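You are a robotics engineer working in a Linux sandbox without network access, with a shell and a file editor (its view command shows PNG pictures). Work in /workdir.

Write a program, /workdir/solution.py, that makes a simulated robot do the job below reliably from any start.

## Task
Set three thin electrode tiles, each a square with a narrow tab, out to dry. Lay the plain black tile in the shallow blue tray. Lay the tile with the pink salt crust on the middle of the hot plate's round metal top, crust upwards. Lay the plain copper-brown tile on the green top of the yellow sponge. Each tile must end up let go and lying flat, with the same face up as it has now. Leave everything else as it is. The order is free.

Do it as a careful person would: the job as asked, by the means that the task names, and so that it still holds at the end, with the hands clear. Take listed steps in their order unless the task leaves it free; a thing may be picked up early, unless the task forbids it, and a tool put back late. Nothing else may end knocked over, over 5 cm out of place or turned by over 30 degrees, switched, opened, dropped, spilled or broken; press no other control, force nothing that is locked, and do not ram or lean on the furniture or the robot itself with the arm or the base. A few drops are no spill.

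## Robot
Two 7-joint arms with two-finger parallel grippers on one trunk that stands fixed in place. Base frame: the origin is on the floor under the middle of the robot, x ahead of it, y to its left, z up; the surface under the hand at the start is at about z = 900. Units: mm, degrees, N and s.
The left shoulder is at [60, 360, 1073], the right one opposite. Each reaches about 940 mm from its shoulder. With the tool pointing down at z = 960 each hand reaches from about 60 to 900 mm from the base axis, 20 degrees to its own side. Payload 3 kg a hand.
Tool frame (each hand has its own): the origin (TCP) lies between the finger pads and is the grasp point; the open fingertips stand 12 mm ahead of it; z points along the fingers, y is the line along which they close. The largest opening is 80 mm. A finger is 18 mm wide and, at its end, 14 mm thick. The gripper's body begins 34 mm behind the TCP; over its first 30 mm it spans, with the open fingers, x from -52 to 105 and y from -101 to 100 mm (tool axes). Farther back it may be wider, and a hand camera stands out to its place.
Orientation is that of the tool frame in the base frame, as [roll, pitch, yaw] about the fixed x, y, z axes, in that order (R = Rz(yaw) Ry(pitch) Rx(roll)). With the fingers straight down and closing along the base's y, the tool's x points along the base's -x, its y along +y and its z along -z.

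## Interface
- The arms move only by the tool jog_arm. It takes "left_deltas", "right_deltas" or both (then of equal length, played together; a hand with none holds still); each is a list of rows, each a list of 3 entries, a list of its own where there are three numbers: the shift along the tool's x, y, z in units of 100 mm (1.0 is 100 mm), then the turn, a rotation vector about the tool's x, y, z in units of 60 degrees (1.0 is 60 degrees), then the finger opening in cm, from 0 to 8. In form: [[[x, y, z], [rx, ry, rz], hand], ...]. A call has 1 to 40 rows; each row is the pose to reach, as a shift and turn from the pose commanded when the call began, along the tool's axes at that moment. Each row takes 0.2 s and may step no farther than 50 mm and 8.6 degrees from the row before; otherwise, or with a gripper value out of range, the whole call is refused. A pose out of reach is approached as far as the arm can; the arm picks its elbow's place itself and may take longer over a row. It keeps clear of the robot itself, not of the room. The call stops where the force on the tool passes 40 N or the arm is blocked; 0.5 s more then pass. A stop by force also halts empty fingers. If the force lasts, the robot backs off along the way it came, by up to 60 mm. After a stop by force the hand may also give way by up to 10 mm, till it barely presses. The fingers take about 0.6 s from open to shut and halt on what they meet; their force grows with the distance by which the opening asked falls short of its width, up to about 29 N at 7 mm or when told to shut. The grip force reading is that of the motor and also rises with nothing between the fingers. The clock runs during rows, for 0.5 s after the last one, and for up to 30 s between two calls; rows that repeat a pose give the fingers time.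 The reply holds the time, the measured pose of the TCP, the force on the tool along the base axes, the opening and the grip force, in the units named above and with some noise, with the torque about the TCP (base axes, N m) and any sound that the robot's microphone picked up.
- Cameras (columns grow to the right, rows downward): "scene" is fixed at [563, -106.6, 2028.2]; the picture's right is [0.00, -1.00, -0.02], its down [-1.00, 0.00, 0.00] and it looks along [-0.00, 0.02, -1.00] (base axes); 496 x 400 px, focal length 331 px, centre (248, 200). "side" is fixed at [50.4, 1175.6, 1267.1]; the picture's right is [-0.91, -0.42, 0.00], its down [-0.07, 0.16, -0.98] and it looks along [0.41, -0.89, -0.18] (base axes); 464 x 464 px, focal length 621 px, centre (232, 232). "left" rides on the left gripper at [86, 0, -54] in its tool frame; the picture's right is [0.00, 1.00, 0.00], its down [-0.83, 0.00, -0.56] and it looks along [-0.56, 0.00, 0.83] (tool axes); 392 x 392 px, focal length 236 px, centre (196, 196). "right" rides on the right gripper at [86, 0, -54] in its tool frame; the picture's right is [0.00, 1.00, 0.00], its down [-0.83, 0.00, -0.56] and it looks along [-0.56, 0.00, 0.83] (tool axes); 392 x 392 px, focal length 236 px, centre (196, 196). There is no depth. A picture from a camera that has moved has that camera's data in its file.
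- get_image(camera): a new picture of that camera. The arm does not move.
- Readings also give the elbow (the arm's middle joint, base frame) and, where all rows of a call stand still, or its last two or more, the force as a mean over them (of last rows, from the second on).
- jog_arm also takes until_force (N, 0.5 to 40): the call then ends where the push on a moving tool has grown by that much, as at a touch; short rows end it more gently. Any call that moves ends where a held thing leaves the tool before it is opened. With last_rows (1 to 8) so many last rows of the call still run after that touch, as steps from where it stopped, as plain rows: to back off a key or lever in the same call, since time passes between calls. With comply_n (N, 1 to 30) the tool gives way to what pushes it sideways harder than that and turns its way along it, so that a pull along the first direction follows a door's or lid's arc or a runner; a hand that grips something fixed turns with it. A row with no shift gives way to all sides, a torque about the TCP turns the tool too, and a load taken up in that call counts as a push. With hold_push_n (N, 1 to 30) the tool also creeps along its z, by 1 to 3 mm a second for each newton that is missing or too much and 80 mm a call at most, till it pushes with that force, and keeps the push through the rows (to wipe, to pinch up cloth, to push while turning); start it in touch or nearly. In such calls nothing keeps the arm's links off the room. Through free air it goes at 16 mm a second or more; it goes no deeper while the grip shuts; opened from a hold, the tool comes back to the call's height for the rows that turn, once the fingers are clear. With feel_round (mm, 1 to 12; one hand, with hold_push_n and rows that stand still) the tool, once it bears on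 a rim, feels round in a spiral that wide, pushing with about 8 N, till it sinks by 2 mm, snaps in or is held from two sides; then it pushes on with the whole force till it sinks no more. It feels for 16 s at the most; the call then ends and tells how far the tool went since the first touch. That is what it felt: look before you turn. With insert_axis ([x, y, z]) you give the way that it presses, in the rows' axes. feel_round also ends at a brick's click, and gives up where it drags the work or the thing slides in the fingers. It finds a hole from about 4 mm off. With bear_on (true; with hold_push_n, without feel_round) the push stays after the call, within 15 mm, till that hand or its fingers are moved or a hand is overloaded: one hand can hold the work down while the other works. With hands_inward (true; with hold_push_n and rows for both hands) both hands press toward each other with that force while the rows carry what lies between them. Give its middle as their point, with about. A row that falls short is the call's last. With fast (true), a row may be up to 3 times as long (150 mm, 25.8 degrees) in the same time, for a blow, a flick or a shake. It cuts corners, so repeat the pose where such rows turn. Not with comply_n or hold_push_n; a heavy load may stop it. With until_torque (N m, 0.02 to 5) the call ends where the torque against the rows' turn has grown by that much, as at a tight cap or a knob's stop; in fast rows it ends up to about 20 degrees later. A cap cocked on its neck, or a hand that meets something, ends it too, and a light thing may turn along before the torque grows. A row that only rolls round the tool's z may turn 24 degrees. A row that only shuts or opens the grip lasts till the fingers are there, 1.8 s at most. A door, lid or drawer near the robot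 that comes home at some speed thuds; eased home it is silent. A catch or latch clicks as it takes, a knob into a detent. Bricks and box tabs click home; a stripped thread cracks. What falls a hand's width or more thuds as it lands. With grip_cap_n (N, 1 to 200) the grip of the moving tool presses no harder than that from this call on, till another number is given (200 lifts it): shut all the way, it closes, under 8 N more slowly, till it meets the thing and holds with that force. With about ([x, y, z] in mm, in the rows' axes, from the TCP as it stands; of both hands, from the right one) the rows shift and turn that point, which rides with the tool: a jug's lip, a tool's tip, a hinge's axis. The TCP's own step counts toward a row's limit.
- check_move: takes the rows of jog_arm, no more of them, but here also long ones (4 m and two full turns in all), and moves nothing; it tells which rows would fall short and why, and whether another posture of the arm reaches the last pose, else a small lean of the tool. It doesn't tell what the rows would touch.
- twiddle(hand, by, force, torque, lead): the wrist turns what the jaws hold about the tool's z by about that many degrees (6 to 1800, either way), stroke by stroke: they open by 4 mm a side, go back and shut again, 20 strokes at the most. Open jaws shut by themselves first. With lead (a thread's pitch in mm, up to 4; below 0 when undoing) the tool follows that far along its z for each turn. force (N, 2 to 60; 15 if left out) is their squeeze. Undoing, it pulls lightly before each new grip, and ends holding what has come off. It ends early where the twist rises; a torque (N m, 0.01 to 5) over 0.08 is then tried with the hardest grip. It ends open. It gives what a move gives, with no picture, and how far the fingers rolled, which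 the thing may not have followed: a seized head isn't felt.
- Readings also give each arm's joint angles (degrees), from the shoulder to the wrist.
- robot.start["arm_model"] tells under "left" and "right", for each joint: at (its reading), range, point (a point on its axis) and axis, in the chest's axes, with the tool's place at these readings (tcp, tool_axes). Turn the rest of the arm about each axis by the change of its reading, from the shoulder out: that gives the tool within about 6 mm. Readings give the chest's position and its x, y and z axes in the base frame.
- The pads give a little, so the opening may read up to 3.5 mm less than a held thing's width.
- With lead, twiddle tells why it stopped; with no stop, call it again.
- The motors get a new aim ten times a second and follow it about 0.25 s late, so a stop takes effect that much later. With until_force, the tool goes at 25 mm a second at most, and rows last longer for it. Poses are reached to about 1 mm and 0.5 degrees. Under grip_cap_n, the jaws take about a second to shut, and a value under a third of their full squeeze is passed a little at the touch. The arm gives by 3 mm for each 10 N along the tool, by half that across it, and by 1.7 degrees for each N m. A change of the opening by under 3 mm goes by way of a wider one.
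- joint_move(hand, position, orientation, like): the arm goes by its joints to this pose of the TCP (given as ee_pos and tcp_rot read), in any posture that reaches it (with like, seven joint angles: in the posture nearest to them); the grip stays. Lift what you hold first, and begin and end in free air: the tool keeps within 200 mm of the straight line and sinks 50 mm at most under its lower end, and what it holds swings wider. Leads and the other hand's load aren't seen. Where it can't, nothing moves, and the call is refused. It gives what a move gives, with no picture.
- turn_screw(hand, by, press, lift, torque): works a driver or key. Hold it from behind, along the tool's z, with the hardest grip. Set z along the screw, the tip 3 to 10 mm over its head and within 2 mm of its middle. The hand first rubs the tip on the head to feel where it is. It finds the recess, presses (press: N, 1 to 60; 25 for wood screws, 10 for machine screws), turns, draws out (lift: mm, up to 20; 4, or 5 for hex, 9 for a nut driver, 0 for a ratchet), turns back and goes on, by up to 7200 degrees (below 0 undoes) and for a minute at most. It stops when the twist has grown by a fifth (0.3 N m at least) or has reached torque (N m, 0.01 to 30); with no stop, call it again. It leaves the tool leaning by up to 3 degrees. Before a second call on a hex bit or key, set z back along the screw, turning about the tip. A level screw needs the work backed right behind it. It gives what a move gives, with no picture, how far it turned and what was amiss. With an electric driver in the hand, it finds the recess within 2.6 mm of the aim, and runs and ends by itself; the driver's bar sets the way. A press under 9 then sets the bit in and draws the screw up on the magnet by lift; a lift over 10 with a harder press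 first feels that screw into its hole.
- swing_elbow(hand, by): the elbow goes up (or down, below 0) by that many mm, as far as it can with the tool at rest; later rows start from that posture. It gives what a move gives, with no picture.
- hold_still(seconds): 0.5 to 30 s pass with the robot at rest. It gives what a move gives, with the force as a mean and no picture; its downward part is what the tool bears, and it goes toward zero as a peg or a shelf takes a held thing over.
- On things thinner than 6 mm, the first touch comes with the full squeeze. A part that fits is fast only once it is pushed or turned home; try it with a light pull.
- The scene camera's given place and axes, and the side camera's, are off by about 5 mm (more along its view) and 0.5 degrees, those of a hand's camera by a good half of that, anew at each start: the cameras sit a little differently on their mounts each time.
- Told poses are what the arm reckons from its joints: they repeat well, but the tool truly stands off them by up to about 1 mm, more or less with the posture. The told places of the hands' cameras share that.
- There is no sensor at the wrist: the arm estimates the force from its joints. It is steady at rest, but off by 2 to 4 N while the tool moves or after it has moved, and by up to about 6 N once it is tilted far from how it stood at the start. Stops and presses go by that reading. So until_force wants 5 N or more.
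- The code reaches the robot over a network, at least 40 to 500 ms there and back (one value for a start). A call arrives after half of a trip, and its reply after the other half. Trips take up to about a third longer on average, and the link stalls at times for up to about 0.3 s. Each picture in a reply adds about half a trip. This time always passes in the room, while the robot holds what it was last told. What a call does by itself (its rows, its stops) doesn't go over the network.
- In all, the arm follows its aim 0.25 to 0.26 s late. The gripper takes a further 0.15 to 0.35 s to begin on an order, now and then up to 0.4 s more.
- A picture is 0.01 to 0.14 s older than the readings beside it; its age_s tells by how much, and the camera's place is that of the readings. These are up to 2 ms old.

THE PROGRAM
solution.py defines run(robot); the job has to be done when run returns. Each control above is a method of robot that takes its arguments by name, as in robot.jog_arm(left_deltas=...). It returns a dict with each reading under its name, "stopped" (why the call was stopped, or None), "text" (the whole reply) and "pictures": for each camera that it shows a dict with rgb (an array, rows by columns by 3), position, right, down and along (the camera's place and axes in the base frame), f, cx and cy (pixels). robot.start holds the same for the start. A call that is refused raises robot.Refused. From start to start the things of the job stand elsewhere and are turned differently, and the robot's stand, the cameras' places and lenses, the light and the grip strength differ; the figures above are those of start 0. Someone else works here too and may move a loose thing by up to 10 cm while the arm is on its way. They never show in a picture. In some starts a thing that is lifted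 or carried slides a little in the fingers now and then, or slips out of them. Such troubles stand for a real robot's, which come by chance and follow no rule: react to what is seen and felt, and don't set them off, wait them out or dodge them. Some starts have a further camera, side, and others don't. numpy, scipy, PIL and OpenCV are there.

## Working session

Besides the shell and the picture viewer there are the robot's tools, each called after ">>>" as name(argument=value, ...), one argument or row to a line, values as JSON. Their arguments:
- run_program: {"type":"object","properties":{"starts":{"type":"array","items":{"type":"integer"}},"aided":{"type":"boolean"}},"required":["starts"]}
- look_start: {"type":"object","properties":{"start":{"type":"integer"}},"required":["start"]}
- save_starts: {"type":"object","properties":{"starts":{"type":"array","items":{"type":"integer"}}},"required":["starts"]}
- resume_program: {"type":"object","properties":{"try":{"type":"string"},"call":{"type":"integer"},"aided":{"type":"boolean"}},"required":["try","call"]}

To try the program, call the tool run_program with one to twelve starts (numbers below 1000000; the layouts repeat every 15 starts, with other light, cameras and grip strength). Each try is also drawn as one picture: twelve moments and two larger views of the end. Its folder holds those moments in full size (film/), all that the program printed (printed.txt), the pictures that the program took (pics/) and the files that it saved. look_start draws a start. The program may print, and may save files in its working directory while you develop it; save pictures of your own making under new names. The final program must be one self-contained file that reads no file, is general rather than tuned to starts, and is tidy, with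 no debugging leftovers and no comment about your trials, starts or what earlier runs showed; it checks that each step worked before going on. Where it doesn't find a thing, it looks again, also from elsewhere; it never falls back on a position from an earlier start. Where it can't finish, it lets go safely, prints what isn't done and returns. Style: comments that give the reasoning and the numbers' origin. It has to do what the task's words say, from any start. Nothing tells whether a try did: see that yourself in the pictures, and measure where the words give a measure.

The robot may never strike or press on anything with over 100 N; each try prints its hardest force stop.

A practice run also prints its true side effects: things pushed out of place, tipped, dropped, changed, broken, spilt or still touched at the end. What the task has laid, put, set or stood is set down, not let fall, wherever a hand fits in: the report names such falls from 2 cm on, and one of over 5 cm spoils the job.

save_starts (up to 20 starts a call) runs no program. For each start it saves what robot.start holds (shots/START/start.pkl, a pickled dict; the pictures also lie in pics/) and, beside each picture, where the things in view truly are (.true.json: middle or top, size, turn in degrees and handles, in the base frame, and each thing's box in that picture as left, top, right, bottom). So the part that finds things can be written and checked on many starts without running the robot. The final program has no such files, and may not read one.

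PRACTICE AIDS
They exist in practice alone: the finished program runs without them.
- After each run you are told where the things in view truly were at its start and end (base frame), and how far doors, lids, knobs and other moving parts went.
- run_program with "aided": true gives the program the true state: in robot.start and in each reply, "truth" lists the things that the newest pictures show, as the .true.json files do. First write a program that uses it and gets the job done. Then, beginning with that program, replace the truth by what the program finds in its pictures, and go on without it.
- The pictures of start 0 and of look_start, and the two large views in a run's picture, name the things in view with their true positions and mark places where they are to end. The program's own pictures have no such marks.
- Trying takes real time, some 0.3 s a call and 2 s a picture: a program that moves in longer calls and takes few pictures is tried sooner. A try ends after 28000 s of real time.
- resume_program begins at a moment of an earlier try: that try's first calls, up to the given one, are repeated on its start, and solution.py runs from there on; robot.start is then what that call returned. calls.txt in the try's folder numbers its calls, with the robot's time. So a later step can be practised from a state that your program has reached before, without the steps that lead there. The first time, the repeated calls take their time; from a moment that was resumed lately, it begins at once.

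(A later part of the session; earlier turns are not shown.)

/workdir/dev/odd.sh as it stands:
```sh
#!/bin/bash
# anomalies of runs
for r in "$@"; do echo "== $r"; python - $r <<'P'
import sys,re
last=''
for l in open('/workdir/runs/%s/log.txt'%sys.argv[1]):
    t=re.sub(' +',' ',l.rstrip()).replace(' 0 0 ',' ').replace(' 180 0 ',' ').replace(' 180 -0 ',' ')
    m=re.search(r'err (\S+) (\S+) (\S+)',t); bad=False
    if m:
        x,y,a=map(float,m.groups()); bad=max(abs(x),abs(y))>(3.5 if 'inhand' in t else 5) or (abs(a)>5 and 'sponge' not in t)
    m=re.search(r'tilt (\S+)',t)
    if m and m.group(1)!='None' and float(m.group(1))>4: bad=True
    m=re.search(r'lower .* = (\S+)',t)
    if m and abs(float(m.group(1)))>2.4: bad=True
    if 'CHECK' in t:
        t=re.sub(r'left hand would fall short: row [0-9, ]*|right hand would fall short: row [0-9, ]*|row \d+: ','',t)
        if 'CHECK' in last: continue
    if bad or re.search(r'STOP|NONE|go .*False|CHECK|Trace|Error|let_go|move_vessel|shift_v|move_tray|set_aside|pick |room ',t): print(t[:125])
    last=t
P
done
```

>>> run_program(
  starts=[39,41,43,33,46,59],
  aided=true,
)

```text
start 39: the program ran to its end; ended at 878 s after 397 calls; force stops 0; side effects: none; picture: runs/023_start39/film.png
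truly, at the start (base frame, mm): graphite electrode middle [695.0, -11.0, 901.0], turned -10.0 degrees; parts tray middle [446.0, 93.0, 911.0], turned -74.0 degrees; salt-crusted titanium electrode middle [577.0, 137.0, 900.0], turned -98.0 degrees; hot plate top [630.0, 450.0, 980.0], turned -90.0 degrees; copper electrode middle [352.0, -150.0, 900.0], turned 107.0 degrees; sponge middle [455.0, -452.0, 916.0]; meter probe middle [635.0, -274.0, 985.0], turned -90.0 degrees; red screw cap middle [550.0, -200.0, 971.0], turned -90.0 degrees; white screw cap middle [540.0, -258.0, 971.0], turned -90.0 degrees; yellow screw cap middle [555.0, -125.0, 971.0], turned -90.0 degrees; dial middle [750.0, -195.0, 948.0], turned to 0.0 degrees (shut 0.0, open 355.0); red buffer jar middle [550.0, -200.0, 937.0], turned -90.0 degrees; bench scale tare button middle [561.0, 226.0, 919.0], slid to -0.0 (shut 0.0, open 2.0); meter power key middle [595.0, -325.0, 934.0], slid to -0.0 (shut 0.0, open 2.0); sample jar middle [540.0, -258.0, 937.0], turned -90.0 degrees; acidity meter middle [635.0, -330.0, 940.0], turned -90.0 degrees
truly, at the end (base frame, mm): graphite electrode middle [444.0, 92.0, 905.0], turned -164.0 degrees; parts tray middle [446.0, 92.0, 911.0], turned -74.0 degrees; salt-crusted titanium electrode middle [622.0, 451.0, 980.0], turned -90.0 degrees; hot plate top [630.0, 450.0, 980.0], turned -90.0 degrees; copper electrode middle [454.0, -440.0, 933.0], turned -174.0 degrees; sponge middle [455.0, -452.0, 916.0]; green test lead middle [486.0, -717.0, 1095.0]; pump direction switch middle [363.0, -845.0, 1039.0], turned to 0.0 degrees (shut -25.0, open 25.0); tube clamp lever middle [324.0, -835.0, 1010.0], turned to -0.0 degrees (shut 0.0, open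 70.0); flow cell middle [350.0, -947.0, 1143.0], turned -90.0 degrees; pump speed knob middle [388.0, -916.0, 1041.0], turned to 135.0 degrees (shut 0.0, open 270.0); peristaltic pump middle [414.0, -870.0, 982.0], turned -73.0 degrees; green banana plug middle [577.0, -552.0, 1025.0], turned -90.0 degrees; yellow test lead middle [539.0, -877.0, 1087.0]; counter zero key middle [550.0, -592.0, 983.0], slid to -0.0 (shut 0.0, open 2.0); yellow banana plug middle [595.0, -590.0, 1025.0], turned -90.0 degrees
truly, parts that move: dial turns from 0 (shut) to 355 (open) degrees: 0 at the start, 0 to 0 on the way, 0 at the end; bench scale tare button slides from 0 (shut) to 2 (open) mm: -0 at the start, -0 to -0 on the way, -0 at the end; meter power key slides from 0 (shut) to 2 (open) mm: -0 at the start, -0 to -0 on the way, -0 at the end; heat knob turns from 0 (shut) to 270 (open) degrees: 0 at the start, 0 to 0 on the way, 0 at the end; bath time knob turns from 0 (shut) to 270 (open) degrees: 0 at the start, 0 to 0 on the way, 0 at the end; bath start key slides from 0 (shut) to 2 (open) mm: -0 at the start, -0 to -0 on the way, -0 at the end; current knob turns from 0 (shut) to 270 (open) degrees: 0 at the start, 0 to 0 on the way, 0 at the end; calibration key slides from 0 (shut) to 2 (open) mm: -0 at the start, -0 to -0 on the way, -0 at the end

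start 41: the program ran to its end; ended at 834 s after 374 calls; force stops 0; side effects: none; picture: runs/023_start41/film.png
truly, at the start (base frame, mm): graphite electrode middle [754.0, -3.0, 901.0], turned 170.0 degrees; parts tray middle [514.0, 125.0, 911.0], turned 81.0 degrees; salt-crusted titanium electrode middle [627.0, 137.0, 900.0], turned -98.0 degrees; hot plate top [680.0, 450.0, 980.0], turned -90.0 degrees; copper electrode middle [485.0, -242.0, 900.0], turned 154.0 degrees; sponge middle [531.0, -429.0, 916.0]; bench scale tare button middle [611.0, 226.0, 919.0], slid to -0.0 (shut 0.0, open 2.0); red screw cap middle [600.0, -200.0, 971.0], turned -90.0 degrees; yellow screw cap middle [605.0, -125.0, 971.0], turned -90.0 degrees; thumb nut middle [595.0, 50.0, 933.0], turned -90.0 degrees; white screw cap middle [590.0, -258.0, 971.0], turned -90.0 degrees; red buffer jar middle [600.0, -200.0, 937.0], turned -90.0 degrees; tube fitting middle [635.0, 60.0, 912.0], turned -90.0 degrees; yellow buffer jar middle [605.0, -125.0, 937.0], turned -90.0 degrees; meter probe middle [685.0, -274.0, 985.0], turned -90.0 degrees; sample jar middle [590.0, -258.0, 937.0], turned -90.0 degrees
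truly, at the end (base frame, mm): graphite electrode middle [511.0, 126.0, 905.0], turned 170.0 degrees; parts tray middle [511.0, 126.0, 911.0], turned 81.0 degrees; salt-crusted titanium electrode middle [671.0, 453.0, 980.0], turned -92.0 degrees; hot plate top [680.0, 450.0, 980.0], turned -90.0 degrees; copper electrode middle [526.0, -422.0, 933.0], turned -139.0 degrees; sponge middle [531.0, -429.0, 916.0]; green test lead middle [536.0, -717.0, 1095.0]; tube clamp lever middle [374.0, -835.0, 1010.0], turned to -0.0 degrees (shut 0.0, open 70.0); flow cell middle [400.0, -947.0, 1143.0], turned -90.0 degrees; pump track shoe middle [384.0, -895.0, 995.0], slid to -0.0 (shut 0.0, open 6.0); pump speed knob middle [438.0, -916.0, 1041.0], turned to 135.0 degrees (shut 0.0, open 270.0); pump rotor middle [387.0, -894.0, 962.0], turned to 0.0 degrees (shut 0.0, open 360.0); peristaltic pump middle [464.0, -870.0, 982.0], turned -73.0 degrees
truly, parts that move: bench scale tare button slides from 0 (shut) to 2 (open) mm: -0 at the start, -0 to -0 on the way, -0 at the end; heat knob turns from 0 (shut) to 270 (open) degrees: 0 at the start, 0 to 0 on the way, 0 at the end; bath time knob turns from 0 (shut) to 270 (open) degrees: 0 at the start, 0 to 0 on the way, 0 at the end; bath start key slides from 0 (shut) to 2 (open) mm: -0 at the start, -0 to -0 on the way, -0 at the end; current knob turns from 0 (shut) to 270 (open) degrees: 0 at the start, 0 to 0 on the way, 0 at the end; calibration key slides from 0 (shut) to 2 (open) mm: -0 at the start, -0 to -0 on the way, -0 at the end; meter power key slides from 0 (shut) to 2 (open) mm: -0 at the start, -0 to -0 on the way, -0 at the end; supply power switch turns from -12 (shut) to 12 (open) degrees: -12 at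 the start, -12 to -12 on the way, -12 at the end

start 43: the program ran to its end; ended at 740 s after 371 calls; force stops 0; side effects: none; picture: runs/023_start43/film.png
truly, at the start (base frame, mm): graphite electrode middle [796.0, -10.0, 901.0], turned -14.0 degrees; parts tray middle [496.0, 54.0, 911.0], turned -167.0 degrees; salt-crusted titanium electrode middle [627.0, 87.0, 900.0], turned -98.0 degrees; hot plate top [680.0, 400.0, 980.0], turned -90.0 degrees; copper electrode middle [517.0, -200.0, 900.0], turned -157.0 degrees; sponge middle [523.0, -425.0, 916.0]; meter probe middle [685.0, -324.0, 985.0], turned -90.0 degrees; red screw cap middle [600.0, -250.0, 971.0], turned -90.0 degrees; white screw cap middle [590.0, -308.0, 971.0], turned -90.0 degrees; yellow screw cap middle [605.0, -175.0, 971.0], turned -90.0 degrees; red buffer jar middle [600.0, -250.0, 937.0], turned -90.0 degrees; sample jar middle [590.0, -308.0, 937.0], turned -90.0 degrees; yellow buffer jar middle [605.0, -175.0, 937.0], turned -90.0 degrees; dial middle [800.0, -245.0, 948.0], turned to 0.0 degrees (shut 0.0, open 355.0); bench scale tare button middle [611.0, 176.0, 919.0], slid to -0.0 (shut 0.0, open 2.0); meter power key middle [645.0, -375.0, 934.0], slid to -0.0 (shut 0.0, open 2.0)
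truly, at the end (base frame, mm): graphite electrode middle [496.0, 53.0, 905.0], turned -78.0 degrees; parts tray middle [495.0, 53.0, 911.0], turned -168.0 degrees; salt-crusted titanium electrode middle [673.0, 402.0, 980.0], turned -87.0 degrees; hot plate top [680.0, 400.0, 980.0], turned -90.0 degrees; copper electrode middle [516.0, -432.0, 933.0], turned -48.0 degrees; sponge middle [523.0, -425.0, 916.0]; green test lead middle [536.0, -767.0, 1095.0]; tube clamp lever middle [374.0, -885.0, 1010.0], turned to -0.0 degrees (shut 0.0, open 70.0); pump speed knob middle [438.0, -966.0, 1041.0], turned to 135.0 degrees (shut 0.0, open 270.0); green banana plug middle [627.0, -602.0, 1025.0], turned -90.0 degrees
truly, parts that move: dial turns from 0 (shut) to 355 (open) degrees: 0 at the start, 0 to 0 on the way, 0 at the end; bench scale tare button slides from 0 (shut) to 2 (open) mm: -0 at the start, -0 to -0 on the way, -0 at the end; meter power key slides from 0 (shut) to 2 (open) mm: -0 at the start, -0 to -0 on the way, -0 at the end; heat knob turns from 0 (shut) to 270 (open) degrees: 0 at the start, 0 to 0 on the way, 0 at the end; bath time knob turns from 0 (shut) to 270 (open) degrees: 0 at the start, 0 to 0 on the way, 0 at the end; bath start key slides from 0 (shut) to 2 (open) mm: -0 at the start, -0 to -0 on the way, -0 at the end; supply power switch turns from -12 (shut) to 12 (open) degrees: -12 at the start, -12 to -12 on the way, -12 at the end; current knob turns from 0 (shut) to 270 (open) degrees: 0 at the start, 0 to 0 on the way, 0 at the end

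start 33: the program ran to its end; ended at 759 s after 354 calls; force stops 0; side effects: none; picture: runs/023_start33/film.png
truly, at the start (base frame, mm): graphite electrode middle [799.0, -18.0, 901.0], turned -173.0 degrees; parts tray middle [433.0, 187.0, 911.0], turned 11.0 degrees; salt-crusted titanium electrode middle [677.0, 137.0, 900.0], turned -98.0 degrees; hot plate top [730.0, 450.0, 980.0], turned -90.0 degrees; copper electrode middle [563.0, -85.0, 900.0], turned -39.0 degrees; sponge middle [479.0, -435.0, 916.0]; red screw cap middle [650.0, -200.0, 971.0], turned -90.0 degrees; yellow screw cap middle [655.0, -125.0, 971.0], turned -90.0 degrees; white screw cap middle [640.0, -258.0, 971.0], turned -90.0 degrees; meter probe middle [735.0, -274.0, 985.0], turned -90.0 degrees; red buffer jar middle [650.0, -200.0, 937.0], turned -90.0 degrees; yellow buffer jar middle [655.0, -125.0, 937.0], turned -90.0 degrees; sample jar middle [640.0, -258.0, 937.0], turned -90.0 degrees; thumb nut middle [645.0, -30.0, 933.0], turned -90.0 degrees; thumb nut middle [725.0, -30.0, 933.0], turned -90.0 degrees; tube fitting middle [685.0, -40.0, 912.0], turned -90.0 degrees
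truly, at the end (base frame, mm): graphite electrode middle [434.0, 188.0, 905.0], turned 102.0 degrees; parts tray middle [433.0, 187.0, 911.0], turned 11.0 degrees; salt-crusted titanium electrode middle [719.0, 454.0, 980.0], turned -100.0 degrees; hot plate top [730.0, 450.0, 980.0], turned -90.0 degrees; copper electrode middle [476.0, -442.0, 933.0], turned -34.0 degrees; sponge middle [479.0, -435.0, 916.0]; tube clamp lever middle [424.0, -835.0, 1010.0], turned to -0.0 degrees (shut 0.0, open 70.0); green test lead middle [586.0, -717.0, 1095.0]; flow cell middle [450.0, -947.0, 1143.0], turned -90.0 degrees; pump track shoe middle [434.0, -895.0, 995.0], slid to -0.0 (shut 0.0, open 6.0); pump speed knob middle [488.0, -916.0, 1041.0], turned to 135.0 degrees (shut 0.0, open 270.0); pump rotor middle [437.0, -894.0, 962.0], turned to 0.0 degrees (shut 0.0, open 360.0)
truly, parts that move: bench scale tare button slides from 0 (shut) to 2 (open) mm: -0 at the start, -0 to -0 on the way, -0 at the end; heat knob turns from 0 (shut) to 270 (open) degrees: 0 at the start, 0 to 0 on the way, 0 at the end; bath time knob turns from 0 (shut) to 270 (open) degrees: 0 at the start, 0 to 0 on the way, 0 at the end; top bench drawers bench drawer slides from 0 (shut) to 475 (open) mm: 0 at the start, 0 to 0 on the way, 0 at the end; bath start key slides from 0 (shut) to 2 (open) mm: -0 at the start, -0 to -0 on the way, -0 at the end; current knob turns from 0 (shut) to 270 (open) degrees: 0 at the start, 0 to 0 on the way, 0 at the end; meter power key slides from 0 (shut) to 2 (open) mm: -0 at the start, -0 to -0 on the way, -0 at the end; calibration key slides from 0 (shut) to 2 (open) mm: -0 at the start, -0 to -0 on the way, -0 at the end

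start 46: the program ran to its end; ended at 1393 s after 547 calls; force stops 4, the hardest at 50 N; side effects: none; picture: runs/023_start46/film.png
truly, at the start (base frame, mm): graphite electrode middle [861.0, -142.0, 901.0], turned 164.0 degrees; parts tray middle [280.0, 220.0, 911.0], turned -23.0 degrees; salt-crusted titanium electrode middle [527.0, 87.0, 900.0], turned -98.0 degrees; hot plate top [580.0, 400.0, 980.0], turned -90.0 degrees; copper electrode middle [255.0, -199.0, 900.0], turned 71.0 degrees; sponge middle [345.0, -361.0, 916.0]; red screw cap middle [500.0, -250.0, 971.0], turned -90.0 degrees; meter probe middle [585.0, -324.0, 985.0], turned -90.0 degrees; white screw cap middle [490.0, -308.0, 971.0], turned -90.0 degrees; yellow screw cap middle [505.0, -175.0, 971.0], turned -90.0 degrees; red buffer jar middle [500.0, -250.0, 937.0], turned -90.0 degrees; sample jar middle [490.0, -308.0, 937.0], turned -90.0 degrees; yellow buffer jar middle [505.0, -175.0, 937.0], turned -90.0 degrees; bench scale tare button middle [511.0, 176.0, 919.0], slid to -0.0 (shut 0.0, open 2.0); bench scale middle [585.0, 225.0, 909.0], turned -90.0 degrees; blue bottle cap middle [760.0, 100.0, 1040.0], turned -175.0 degrees
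truly, at the end (base frame, mm): graphite electrode middle [279.0, 221.0, 905.0], turned 67.0 degrees; parts tray middle [281.0, 220.0, 911.0], turned -24.0 degrees; salt-crusted titanium electrode middle [571.0, 400.0, 980.0], turned -90.0 degrees; hot plate top [580.0, 400.0, 980.0], turned -90.0 degrees; copper electrode middle [343.0, -350.0, 933.0], turned -161.0 degrees; sponge middle [345.0, -361.0, 916.0]; green test lead middle [436.0, -767.0, 1095.0]; pump direction switch middle [313.0, -895.0, 1039.0], turned to 0.0 degrees (shut -25.0, open 25.0); tube clamp lever middle [274.0, -885.0, 1010.0], turned to -0.0 degrees (shut 0.0, open 70.0); green banana plug middle [527.0, -602.0, 1025.0], turned -90.0 degrees; yellow banana plug middle [545.0, -640.0, 1025.0], turned -90.0 degrees; counter zero key middle [500.0, -642.0, 983.0], slid to -0.0 (shut 0.0, open 2.0); current knob middle [491.0, -630.0, 936.0], turned to 0.0 degrees (shut 0.0, open 270.0); bath time knob middle [466.0, 575.0, 926.0], turned to 0.0 degrees (shut 0.0, open 270.0); yellow test lead middle [489.0, -927.0, 1087.0]; pump inlet tube middle [265.0, -872.0, 933.0]
truly, parts that move: bench scale tare button slides from 0 (shut) to 2 (open) mm: -0 at the start, -0 to -0 on the way, -0 at the end; heat knob turns from 0 (shut) to 270 (open) degrees: 0 at the start, 0 to 0 on the way, 0 at the end; bath time knob turns from 0 (shut) to 270 (open) degrees: 0 at the start, 0 to 0 on the way, 0 at the end; current knob turns from 0 (shut) to 270 (open) degrees: 0 at the start, 0 to 0 on the way, 0 at the end; bath start key slides from 0 (shut) to 2 (open) mm: -0 at the start, -0 to -0 on the way, -0 at the end; calibration key slides from 0 (shut) to 2 (open) mm: -0 at the start, -0 to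 -0 on the way, -0 at the end; meter power key slides from 0 (shut) to 2 (open) mm: -0 at the start, -0 to -0 on the way, -0 at the end; supply power switch turns from -12 (shut) to 12 (open) degrees: -12 at the start, -12 to -12 on the way, -12 at the end

start 59: the program ran to its end; ended at 1151 s after 447 calls; force stops 0; side effects: none; picture: runs/023_start59/film.png
truly, at the start (base frame, mm): graphite electrode middle [880.0, 182.0, 901.0], turned -58.0 degrees; parts tray middle [393.0, 215.0, 911.0], turned -127.0 degrees; salt-crusted titanium electrode middle [527.0, 187.0, 900.0], turned -98.0 degrees; hot plate top [580.0, 500.0, 980.0], turned -90.0 degrees; copper electrode middle [388.0, -48.0, 900.0], turned 82.0 degrees; sponge middle [315.0, -313.0, 916.0]; yellow screw cap middle [505.0, -75.0, 971.0], turned -90.0 degrees; heat knob middle [476.0, 460.0, 932.0], turned to 0.0 degrees (shut 0.0, open 270.0); red screw cap middle [500.0, -150.0, 971.0], turned -90.0 degrees; meter probe middle [585.0, -224.0, 985.0], turned -90.0 degrees; hot plate middle [573.0, 500.0, 940.0], turned -90.0 degrees; dial middle [700.0, -145.0, 948.0], turned to 0.0 degrees (shut 0.0, open 355.0); thumb nut middle [575.0, 20.0, 933.0], turned -90.0 degrees; yellow buffer jar middle [505.0, -75.0, 937.0], turned -90.0 degrees; bench scale middle [585.0, 325.0, 909.0], turned -90.0 degrees; red buffer jar middle [500.0, -150.0, 937.0], turned -90.0 degrees
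truly, at the end (base frame, mm): graphite electrode middle [392.0, 215.0, 905.0], turned 143.0 degrees; parts tray middle [392.0, 215.0, 911.0], turned -127.0 degrees; salt-crusted titanium electrode middle [572.0, 499.0, 980.0], turned -90.0 degrees; hot plate top [580.0, 500.0, 980.0], turned -90.0 degrees; copper electrode middle [310.0, -309.0, 933.0], turned -146.0 degrees; sponge middle [315.0, -313.0, 916.0]; green test lead middle [436.0, -667.0, 1095.0]; pump direction switch middle [313.0, -795.0, 1039.0], turned to 0.0 degrees (shut -25.0, open 25.0); flow cell middle [300.0, -897.0, 1143.0], turned -90.0 degrees; tube clamp lever middle [274.0, -785.0, 1010.0], turned to -0.0 degrees (shut 0.0, open 70.0); pump speed knob middle [338.0, -866.0, 1041.0], turned to 135.0 degrees (shut 0.0, open 270.0); yellow test lead middle [489.0, -827.0, 1087.0]; peristaltic pump middle [364.0, -820.0, 982.0], turned -73.0 degrees; green banana plug middle [527.0, -502.0, 1025.0], turned -90.0 degrees; yellow banana plug middle [545.0, -540.0, 1025.0], turned -90.0 degrees; counter zero key middle [500.0, -542.0, 983.0], slid to -0.0 (shut 0.0, open 2.0)
truly, parts that move: heat knob turns from 0 (shut) to 270 (open) degrees: 0 at the start, 0 to 0 on the way, 0 at the end; dial turns from 0 (shut) to 355 (open) degrees: 0 at the start, 0 to 0 on the way, 0 at the end; bench scale tare button slides from 0 (shut) to 2 (open) mm: -0 at the start, -0 to -0 on the way, -0 at the end; bath time knob turns from 0 (shut) to 270 (open) degrees: 0 at the start, 0 to 0 on the way, 0 at the end; current knob turns from 0 (shut) to 270 (open) degrees: 0 at the start, 0 to 0 on the way, 0 at the end; supply power switch turns from -12 (shut) to 12 (open) degrees: -12 at the start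, -12 to -12 on the way, -12 at the end; output key slides from 0 (shut) to 2 (open) mm: -0 at the start, -0 to -0 on the way, -0 at the end; calibration key slides from 0 (shut) to 2 (open) mm: -0 at the start, -0 to -0 on the way, -0 at the end
```

```bash
cd /workdir; dev/odd.sh $(cd runs; ls -d 023_*) | grep -v " room \|pick . \(copper\|salt\) grip10/6\|black grip10/0" | cut -c1-120
```

```text
== 023_start33
 314 find sponge 1 #61 0.70 0.00 NONE
 543 pick l black grip62/0 [-0 -19 11 180 -21 270]
 572 set_aside l
== 023_start39
 421 move_tray 160 20
 587 inhand err -1.0 -0.5 0.0 z997.0 exp z1000.7 tilt 6 gap 8.7
 644 pick r black grip62/0 [-0 19 9 180 -1 270]
 677 set_aside r
 744 inhand err -0.2 1.2 -0.1 z932.0 exp z935.9 tilt 5 gap 8.7
== 023_start41
 325 move_tray 160 20
 501 find salt 1 #82 0.24 0.78 [328 88 901 181] err -1.0 5.3 2.7 z900.0
 603 pick r black grip62/0 [0 19 9 180 -2 90]
 625 set_aside r
== 023_start43
 309 move_tray 160 20
 527 pick r black grip62/0 [0 -20 12 180 -25 90]
 561 set_aside r
== 023_start46
 531 inhand err 3.0 1.2 -0.2 z997.0 exp z1000.6 tilt 6 gap 9.0
 601 go r [870 -222 966 203 9 190] = False q4 122
 696 find black 1 #90 0.18 NONE
 737 find black 1 #94 0.30 0.64 [824 -381 903 184] err 15.6 -72.0 114.2 z901.0
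 754 pick r black grip62/0 [-0 19 10 180 -8 270]
 773 lower r [792 -304 913 180 -8 341] 4 = 2.72 touch
 830 find black 1 #102 0.34 0.68 [825 -381 903 184] err 15.8 -72.0 114.2 z901.0
 838 STOP stopped in row 16 (right hand): the force on the tool passed its limit at 50 N (the readin
 838 go r [791 -377 1047 194 14 289] = False q4 82
 861 STOP stopped in row 11 (right hand): the force on the tool passed its limit at 40 N (the readin
 861 go r [697 -440 1086 160 24 201] = False q4 89
 892 find black 1 #106 0.32 0.63 [825 -383 903 185] err 31.8 -73.2 114.1 z901.0
 950 find black 1 #111 0.32 0.66 [681 -384 903 6] err -95.9 -62.0 -66.0 z901.0
1010 find black 1 #116 0.47 0.68 [685 -417 903 -0] err -92.5 -64.9 -73.2 z901.0
1059 find black 1 #120 0.52 0.86 [775 -363 903 75] err -2.5 -11.3 1.5 z901.0
1095 find black 1 #124 0.52 0.90 [761 -360 903 74] err -1.8 -8.4 0.3 z901.0
1095 pick r black grip62/0 [16 -0 10 180 9 0]
1117 STOP stopped in row 9 (right hand): the force on the tool passed its limit at 40 N (the reading
1117 go r [744 -458 1062 161 -37 118] = False q4 83
1133 STOP stopped in row 27 (right hand): the force on the tool passed its limit at 40 N (the readin
1133 go r [744 -458 1062 161 -37 118] = False q4 78
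1139 pick r black grip62/0 [16 -0 10 180 5 0]
1164 set_aside r
1250 inhand err 3.6 -2.3 0.8 z937.0 exp z936.3 tilt 0 gap 9.0
== 023_start59
 368 move_tray 160 20
 445 find salt 1 #67 0.31 0.54 [476 221 901 262] err -0.6 -1.1 89.7 z900.0
 676 move_vessel_off black way(13028 to [866 205 903 212] [0 8 7])
 676 shift_vessel beaker slide(l 22 to [638 -88 982 0] hold [-0 0 -8 180 -16 -45])
 834 find black 1 #95 0.19 NONE
 875 pick l black grip62/0 [-0 -19 9 270]
 901 set_aside l
1095 shift_vessel beaker slide(l 0 to [809 70 982 0] hold [-0 0 -8 180 -16 -45])
```

```bash
cd /workdir; awk '$1>=825 && $1<=1140' runs/023_start46/log.txt | grep "go \|STOP\|locate\|JOINT" | sed 's/  */ /g; s/the force on the tool passed its limit//' | cut -c1-110 | head -48; cat runs/023_start46/printed.txt | head; python - <<'E'
import cv2,glob,numpy as np
f=sorted(glob.glob('/workdir/runs/023_start46/film/*')); print([x.split('/')[-1] for x in f])
a=cv2.imread(glob.glob('/workdir/shots/1/pics/*side.png')[0]) if glob.glob('/workdir/shots/1/pics/*side.png') else None
print(None if a is None else a.shape, cv2.imread(f[0]).shape)
E
```

```text
 830 go r [772 -362 971 151 -14 342] = True q4 83
 830 locate black
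 834 go r [790 -290 1010 173 -11 345] = True q4 81
 838 STOP stopped in row 16 (right hand):  at 50 N (the readin
 838 go r [791 -377 1047 194 14 289] = False q4 82
 846 go r [260 -640 1280 180 0 180] = True q4 122
 850 JOINT right [ -9. -43. -29. 121. -18. 99. -33.] [-9.8, -42.8, -28.1, 121.1, -17.8, 98.8, -33.3]
 857 go r [791 -377 1047 194 14 289] = True q4 81
 861 STOP stopped in row 11 (right hand):  at 40 N (the readin
 861 go r [697 -440 1086 160 24 201] = False q4 89
 868 go r [260 -640 1280 180 0 180] = True q4 120
 874 go r [697 -440 1086 160 24 201] = True q4 103
 883 go r [772 -362 971 151 -14 342] = True q4 86
 892 locate black
 896 go r [794 -275 1003 163 -6 333] = True q4 63
 903 go r [647 -412 1081 204 23 249] = True q4 132
 909 go r [749 -267 1033 202 6 199] = True q4 96
 940 go r [776 -348 969 153 -11 347] = True q4 84
 950 locate black
 953 go r [769 -309 1008 174 -4 344] = True q4 84
 960 go r [688 -432 1077 192 24 249] = True q4 113
 967 go r [691 -263 1054 202 17 185] = True q4 112
1001 go r [747 -348 968 207 -2 164] = True q4 79
1010 locate black
1013 go r [772 -322 1005 196 9 166] = True q4 86
1018 go r [727 -520 1096 161 23 226] = True q4 72
1025 go r [782 -335 1009 171 -3 314] = True q4 70
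1059 go r [780 -370 973 147 -23 339] = True q4 85
1059 locate black
1063 go r [776 -310 1004 161 -10 331] = True q4 75
1070 go r [661 -489 1083 204 23 264] = True q4 120
1076 go r [709 -267 1049 203 19 168] = True q4 102
1087 go r [780 -370 973 147 -23 339] = True q4 83
1110 go r [765 -345 943 180 9 74] = True q4 83
1110 locate black
1114 go r [765 -361 1010 182 2 103] = True q4 82
1117 STOP stopped in row 9 (right hand):  at 40 N (the reading
1117 go r [744 -458 1062 161 -37 118] = False q4 83
1124 go r [260 -640 1280 180 0 180] = True q4 120
1126 JOINT right [ -9. -43. -28. 120. -19. 100. -32.] [-9.5, -42.3, -27.3, 119.8, -18.2, 99.7, -32.8]
1133 STOP stopped in row 27 (right hand):  at 40 N (the readin
1133 go r [744 -458 1062 161 -37 118] = False q4 78
1139 go r [708 -529 1104 162 22 225] = True q4 77
['00_0s.png', '01_37s.png', '02_83s.png', '03_117s.png', '04_207s.png', '05_314s.png', '06_397s.png', '07_562s.png', '08_820s.png', '09_1056s.png', '10_1233s.png', '11_1393s.png']
(464, 464, 3) (400, 640, 3)
```

View /workdir/runs/023_start46/film.png

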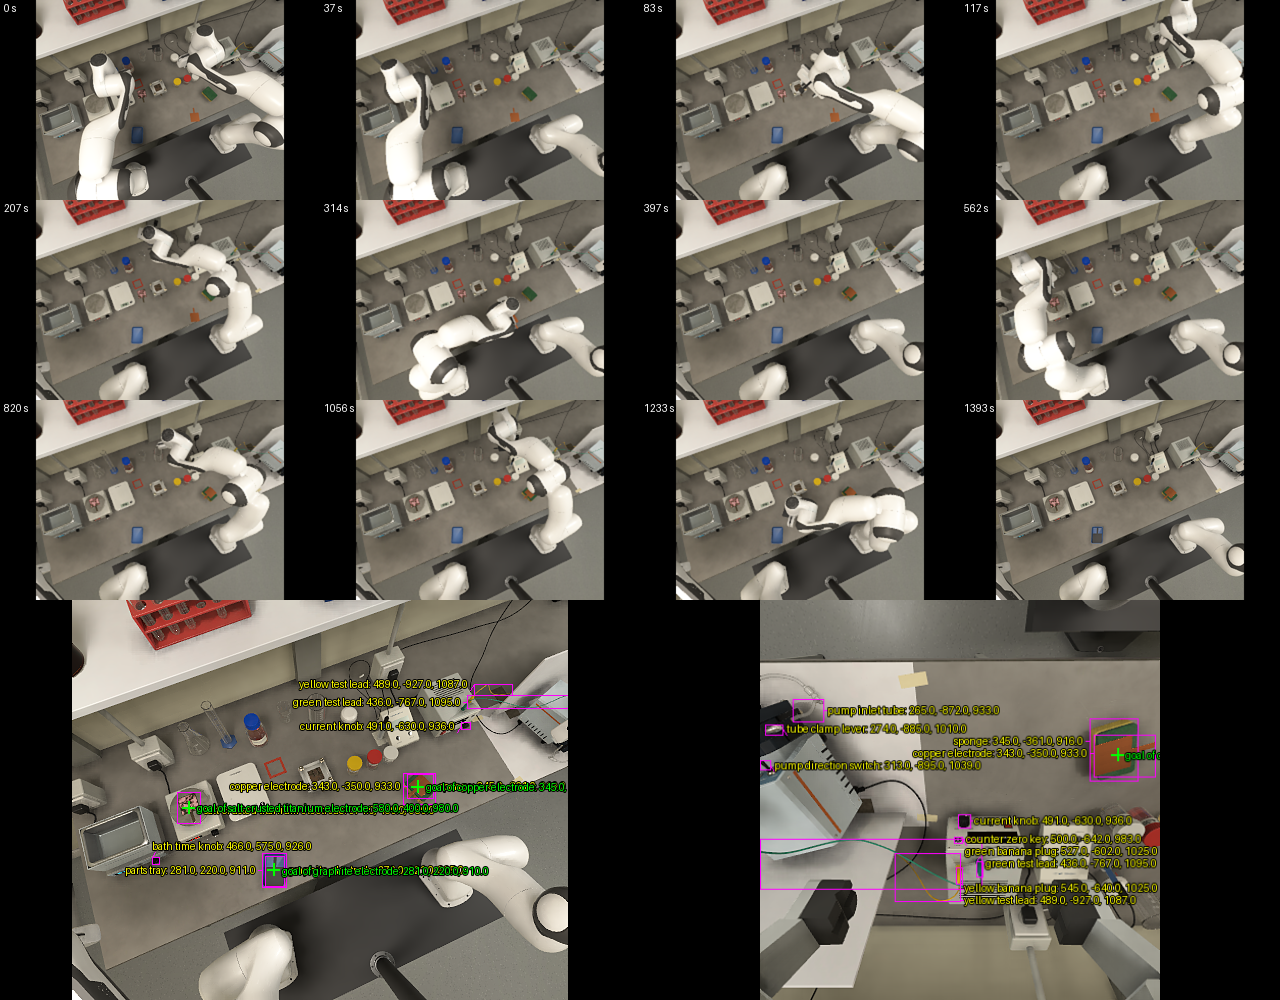

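```bash
cd /workdir && wc -l src/*.py && cat build.sh && ls && ls dev && cat src/p0_head.py src/p1_body.py
```

```text
   52 src/p0_head.py
  137 src/p1_body.py
  101 src/p2_view.py
  168 src/p3_find.py
  222 src/p4_map.py
  303 src/p5_plan.py
  532 src/p6_job.py
   17 src/t_beaker.py
   11 src/t_black.py
   82 src/t_debug.py
   30 src/t_phys.py
   13 src/t_reach.py
   20 src/t_survey.py
    6 src/t_x.py
 1694 total
#!/bin/bash
cd /workdir/src; cat p*.py t_debug.py $1 > ../solution.py; python -m py_compile ../solution.py
__pycache__
build.sh
dev
names.py
pics
runs
shots
solution.py
src
src_v1
src_v2
start0
tbl.py
c1.py
c2.py
c3.py
c4.py
c5.py
c6.py
c7.py
c8.py
c9.py
common.py
d0.py
d1.py
d10.py
d11.py
d12.py
d13.py
d14.py
d15.py
d16.py
d17.py
d18.py
d2.py
d3.py
d4.py
d5.py
d6.py
d7.py
d8.py
d9.py
e1.py
e2.py
e3.py
e4.py
e5.py
e6.py
e7.py
e8.py
feas.py
feas2.py
feas3.py
geo.py
kin.py
lg.sh
load.py
looks.py
maps.py
odd.sh
plib.py
shelf.py
sil.py
sweep.py
tb.py
undef.py
v1.py
v2.py
v3.py
v4.py
v5.py
v6.py
v7.py
world.py
xlib.py
"""Lay three thin electrode tiles out to dry."""
from contextlib import suppress
from copy import copy
from dataclasses import dataclass
from itertools import combinations, product

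import cv2
import numpy as np
from scipy import ndimage
from scipy.optimize import least_squares
from scipy.sparse.csgraph import dijkstra
from scipy.spatial import cKDTree
from scipy.spatial.transform import Rotation

BENCH = 900.0
HANDS = ("left", "right")


def unit(v):
    return v / np.linalg.norm(v, axis=-1, keepdims=True)


def wrap(angle, period=360):
    return (angle + period / 2) % period - period / 2


def axes_of(pose):
    """Rotation matrices of poses [x, y, z, roll, pitch, yaw]."""
    angles = np.asarray(pose, float)[..., 3:]
    matrices = Rotation.from_euler("xyz", angles.reshape(-1, 3), degrees=True).as_matrix()
    return matrices.reshape(angles.shape + (3,))


def placed(points, pose):
    """Points given in the frame of each pose, in the base frame."""
    pose = np.asarray(pose, float)
    return points[..., :3] @ np.swapaxes(axes_of(pose), -1, -2) + pose[..., None, :3]


def raised(pose, height):
    return pose + np.array([0, 0, height, 0, 0, 0])


def in_steps(path, shift, turn):
    """The poses along a path, at most so many mm and degrees apart; the first is left out."""
    poses = []
    for a, b in zip(path, path[1:]):
        roll, pitch, yaw = np.abs(b - a)[3:]
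        # Roll and yaw add up where the tool is pitched.
        steps = max(1, np.linalg.norm((b - a)[:3]) / shift, np.hypot(roll + yaw, pitch) / turn)
        poses.extend(np.linspace(a, b, int(np.ceil(steps)) + 1)[1:])
    return np.array(poses)


def ball_row(a, b, radius, count):
    return [(*p, radius) for p in np.linspace(a, b, count)]


HAND_BALLS = np.array(
    [ball for z, r in ((-52, 19), (-75, 22), (-97, 24))
     for ball in ball_row((0, r - 104, z), (0, 104 - r, z), r, 11)]
    + ball_row((92, -4, -65), (92, 4, -65), 19, 2) + ball_row((35, 0, -92), (70, 0, -75), 9, 3)
    + [(-40, y, z, 13) for y in (-7, 7) for z in (-54, -74)]
    + ball_row((0, 0, -127), (0, 0, -157), 44, 2) + ball_row((0, -64, -132), (0, 64, -132), 28, 2))


def hand_balls(opening):
    return np.r_[HAND_BALLS, [(0, side * (opening / 2 + y), z, r) for side in (-1, 1)
                              for y, z, r in ((7, 3, 9), (9, -12, 10), (16, -27, 12))]]


class Chain:
    def __init__(self, start, hand):
        model = start["arm_model"][hand]
        chest, origin = np.array(start["chest axes"], float).T, np.array(start["chest position"])
        self.rest = np.array(model["at"])
        self.limits = np.array(model["range"], float) + [3, -3]
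        self.limits[3, 0], self.limits[1, 0] = 34, -65
        self.points = np.array(model["point"]) @ chest.T + origin
        self.axes = unit(np.array(model["axis"]) @ chest.T)
        self.tcp = chest @ model["tcp"] + origin
        self.tool = Rotation.from_matrix(chest @ np.array(model["tool_axes"]).T).as_matrix()
        self.home = np.r_[self.tcp, 180 + wrap(Rotation.from_matrix(self.tool).as_euler("xyz", degrees=True) - [180, 0, 180]) - [0, 180, 0]]
        wrist, flange, down = self.points[5], self.points[6], self.tool[:, 2]
        ahead = self.axes[4] * np.sign(self.axes[4] @ (wrist - self.points[3]))
        side = self.axes[5] * -np.sign(self.axes[5, 1] * self.points[0, 1])
        forearm = (ball_row(wrist + 40 * side, wrist + 80 * side, 48, 2)
                   + ball_row(wrist - 200 * ahead + 15 * side, wrist - 330 * ahead, 57, 3)
                   + ball_row(wrist - 45 * ahead + 92 * side, wrist - 160 * ahead + 65 * side, 40, 4))
        knuckle = (ball_row(wrist, flange - 107 * down, 48, 3)
                   + ball_row(flange - 149 * down, flange - 87 * down, 46, 2))
        self.balls = {4: np.array(forearm), 5: np.array(knuckle)}

    def frames(self, joints):
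        turn, shift, frames = np.eye(3), np.zeros(3), []
        for angle, axis, point in zip(np.radians(joints - self.rest).T, self.axes, self.points):
            step = Rotation.from_rotvec(angle[:, None] * axis).as_matrix()
            shift = shift + (turn @ (point - step @ point)[..., None])[..., 0]
            turn = turn @ step
            frames.append((turn, shift))
        return frames

    def solve(self, poses, joints, rounds=3):
        wanted = axes_of(poses)
        for _ in range(rounds):
            frames = self.frames(joints)
            turn, shift = frames[-1]
            tcp = turn @ self.tcp + shift
            twist = Rotation.from_matrix(wanted @ np.swapaxes(turn @ self.tool, 1, 2)).as_rotvec()
            error = np.c_[(poses[:, :3] - tcp) / 300, twist]
            jacobian = np.stack([np.c_[np.cross(r @ a, tcp - r @ p - t) / 300, r @ a]
                                 for (r, t), a, p in zip(frames, self.axes, self.points)], 1)
            square = np.swapaxes(jacobian, 1, 2) @ jacobian + 0.002 * np.eye(6)
            step = (jacobian @ np.linalg.solve(square, error[..., None]))[..., 0]
            step /= np.maximum(1, np.abs(step).max(1, keepdims=True) / 0.4)
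            joints = np.clip(joints + np.degrees(step), *self.limits.T)
        return joints, 300 * np.linalg.norm(error, axis=1)

    def reach(self, poses):
        joints = np.tile(self.rest, (len(poses), 1))
        for share in np.linspace(0, 1, 9)[1:]:
            joints, _ = self.solve(self.home + share * (poses - self.home), joints, 1)
        return self.solve(poses, joints, 5)

    def link_balls(self, joints):
        frames = self.frames(joints)
        centres = [balls[:, :3] @ np.swapaxes(frames[i][0], 1, 2) + frames[i][1][:, None]
                   for i, balls in self.balls.items()]
        return np.concatenate(centres, 1), np.concatenate([b[:, 3] for b in self.balls.values()])


class Arm:
    def __init__(self, robot, hand):
        self.robot, self.hand, self.chain = robot, hand, Chain(robot.start, hand)
        self.side = 1 if hand == "left" else -1
        self.middle = 180 - 70 * self.side
        self.mount = np.zeros(6)
        self.opening = 80.0
        self.pose = np.array([0, 0, 0, 180, 0, 180.0])
        self.read(robot.start)

    def read(self, reply):
        angles = self.pose[3:] + wrap(np.array(reply[self.hand + "_tcp_rot"]) - self.pose[3:])
        self.pose = np.r_[reply[self.hand + "_ee_pos"], angles]
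        self.joints = np.array(reply[self.hand + "_joint angles"], float)
        self.gap = reply[self.hand + "_finger_gap"]
        self.stop = reply.get("stopped")

    def unwound(self, poses):
        return np.concatenate([poses[..., :5], self.middle + wrap(poses[..., 5:] - self.middle)], -1)

    def rows(self, poses):
        axes = axes_of(self.pose)
        shifts = (poses[:, :3] - self.pose[:3]) @ axes / 100
        turns = Rotation.from_matrix(axes.T @ axes_of(poses)).as_rotvec(degrees=True)
        for i in range(1, len(turns)):
            if np.linalg.norm(turns[i] - turns[i - 1]) > 180:
                turns[i] -= 360 * unit(turns[i])
        return {self.hand + "_deltas": [[s.tolist(), (t / 60).tolist(), self.opening / 10]
                                        for s, t in zip(shifts, turns)]}

    def reaches(self, path):
        rows = self.rows(path[::-int(np.ceil(len(path) / 40))][::-1])
        return "fall short" not in self.robot.check_move(**rows)["text"]

    def straighten(self):
        usual = self.chain.reach(self.pose[None])[0][0]
        if np.abs(usual - self.joints).max() > 15:
            with suppress(self.robot.Refused):
                self.read(self.robot.joint_move(hand=self.hand, position=self.pose[:3].tolist(),
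                                                orientation=wrap(self.pose[3:]).tolist(), like=usual.tolist()))

    def move(self, *path, step=45, opening=None, wait=0, **options):
        self.opening = self.opening if opening is None else float(opening)
        path = [self.pose, *path] + [path[-1]] * wait
        poses = in_steps(path, step, 8)
        for part in np.array_split(poses, int(np.ceil(len(poses) / 36))):
            part = np.r_[in_steps([self.pose, part[0]], 49, 8.4), part[1:]]
            before = self.pose
            reply = self.robot.jog_arm(**self.rows(part), **options)
            at = np.array(reply[self.hand + "_ee_pos"]), axes_of(np.r_[0, 0, 0, reply[self.hand + "_tcp_rot"]])
            tried = np.r_[[before], part]
            apart = (np.linalg.norm(tried[:, :3] - at[0], axis=1)
                     + 100 * np.linalg.norm(axes_of(tried) - at[1], axis=(1, 2)))
            self.pose = tried[apart.argmin()]
            self.read(reply)
            if self.stop or np.linalg.norm(self.pose[:3] - part[-1, :3]) > 12:
                return False
        return True
```

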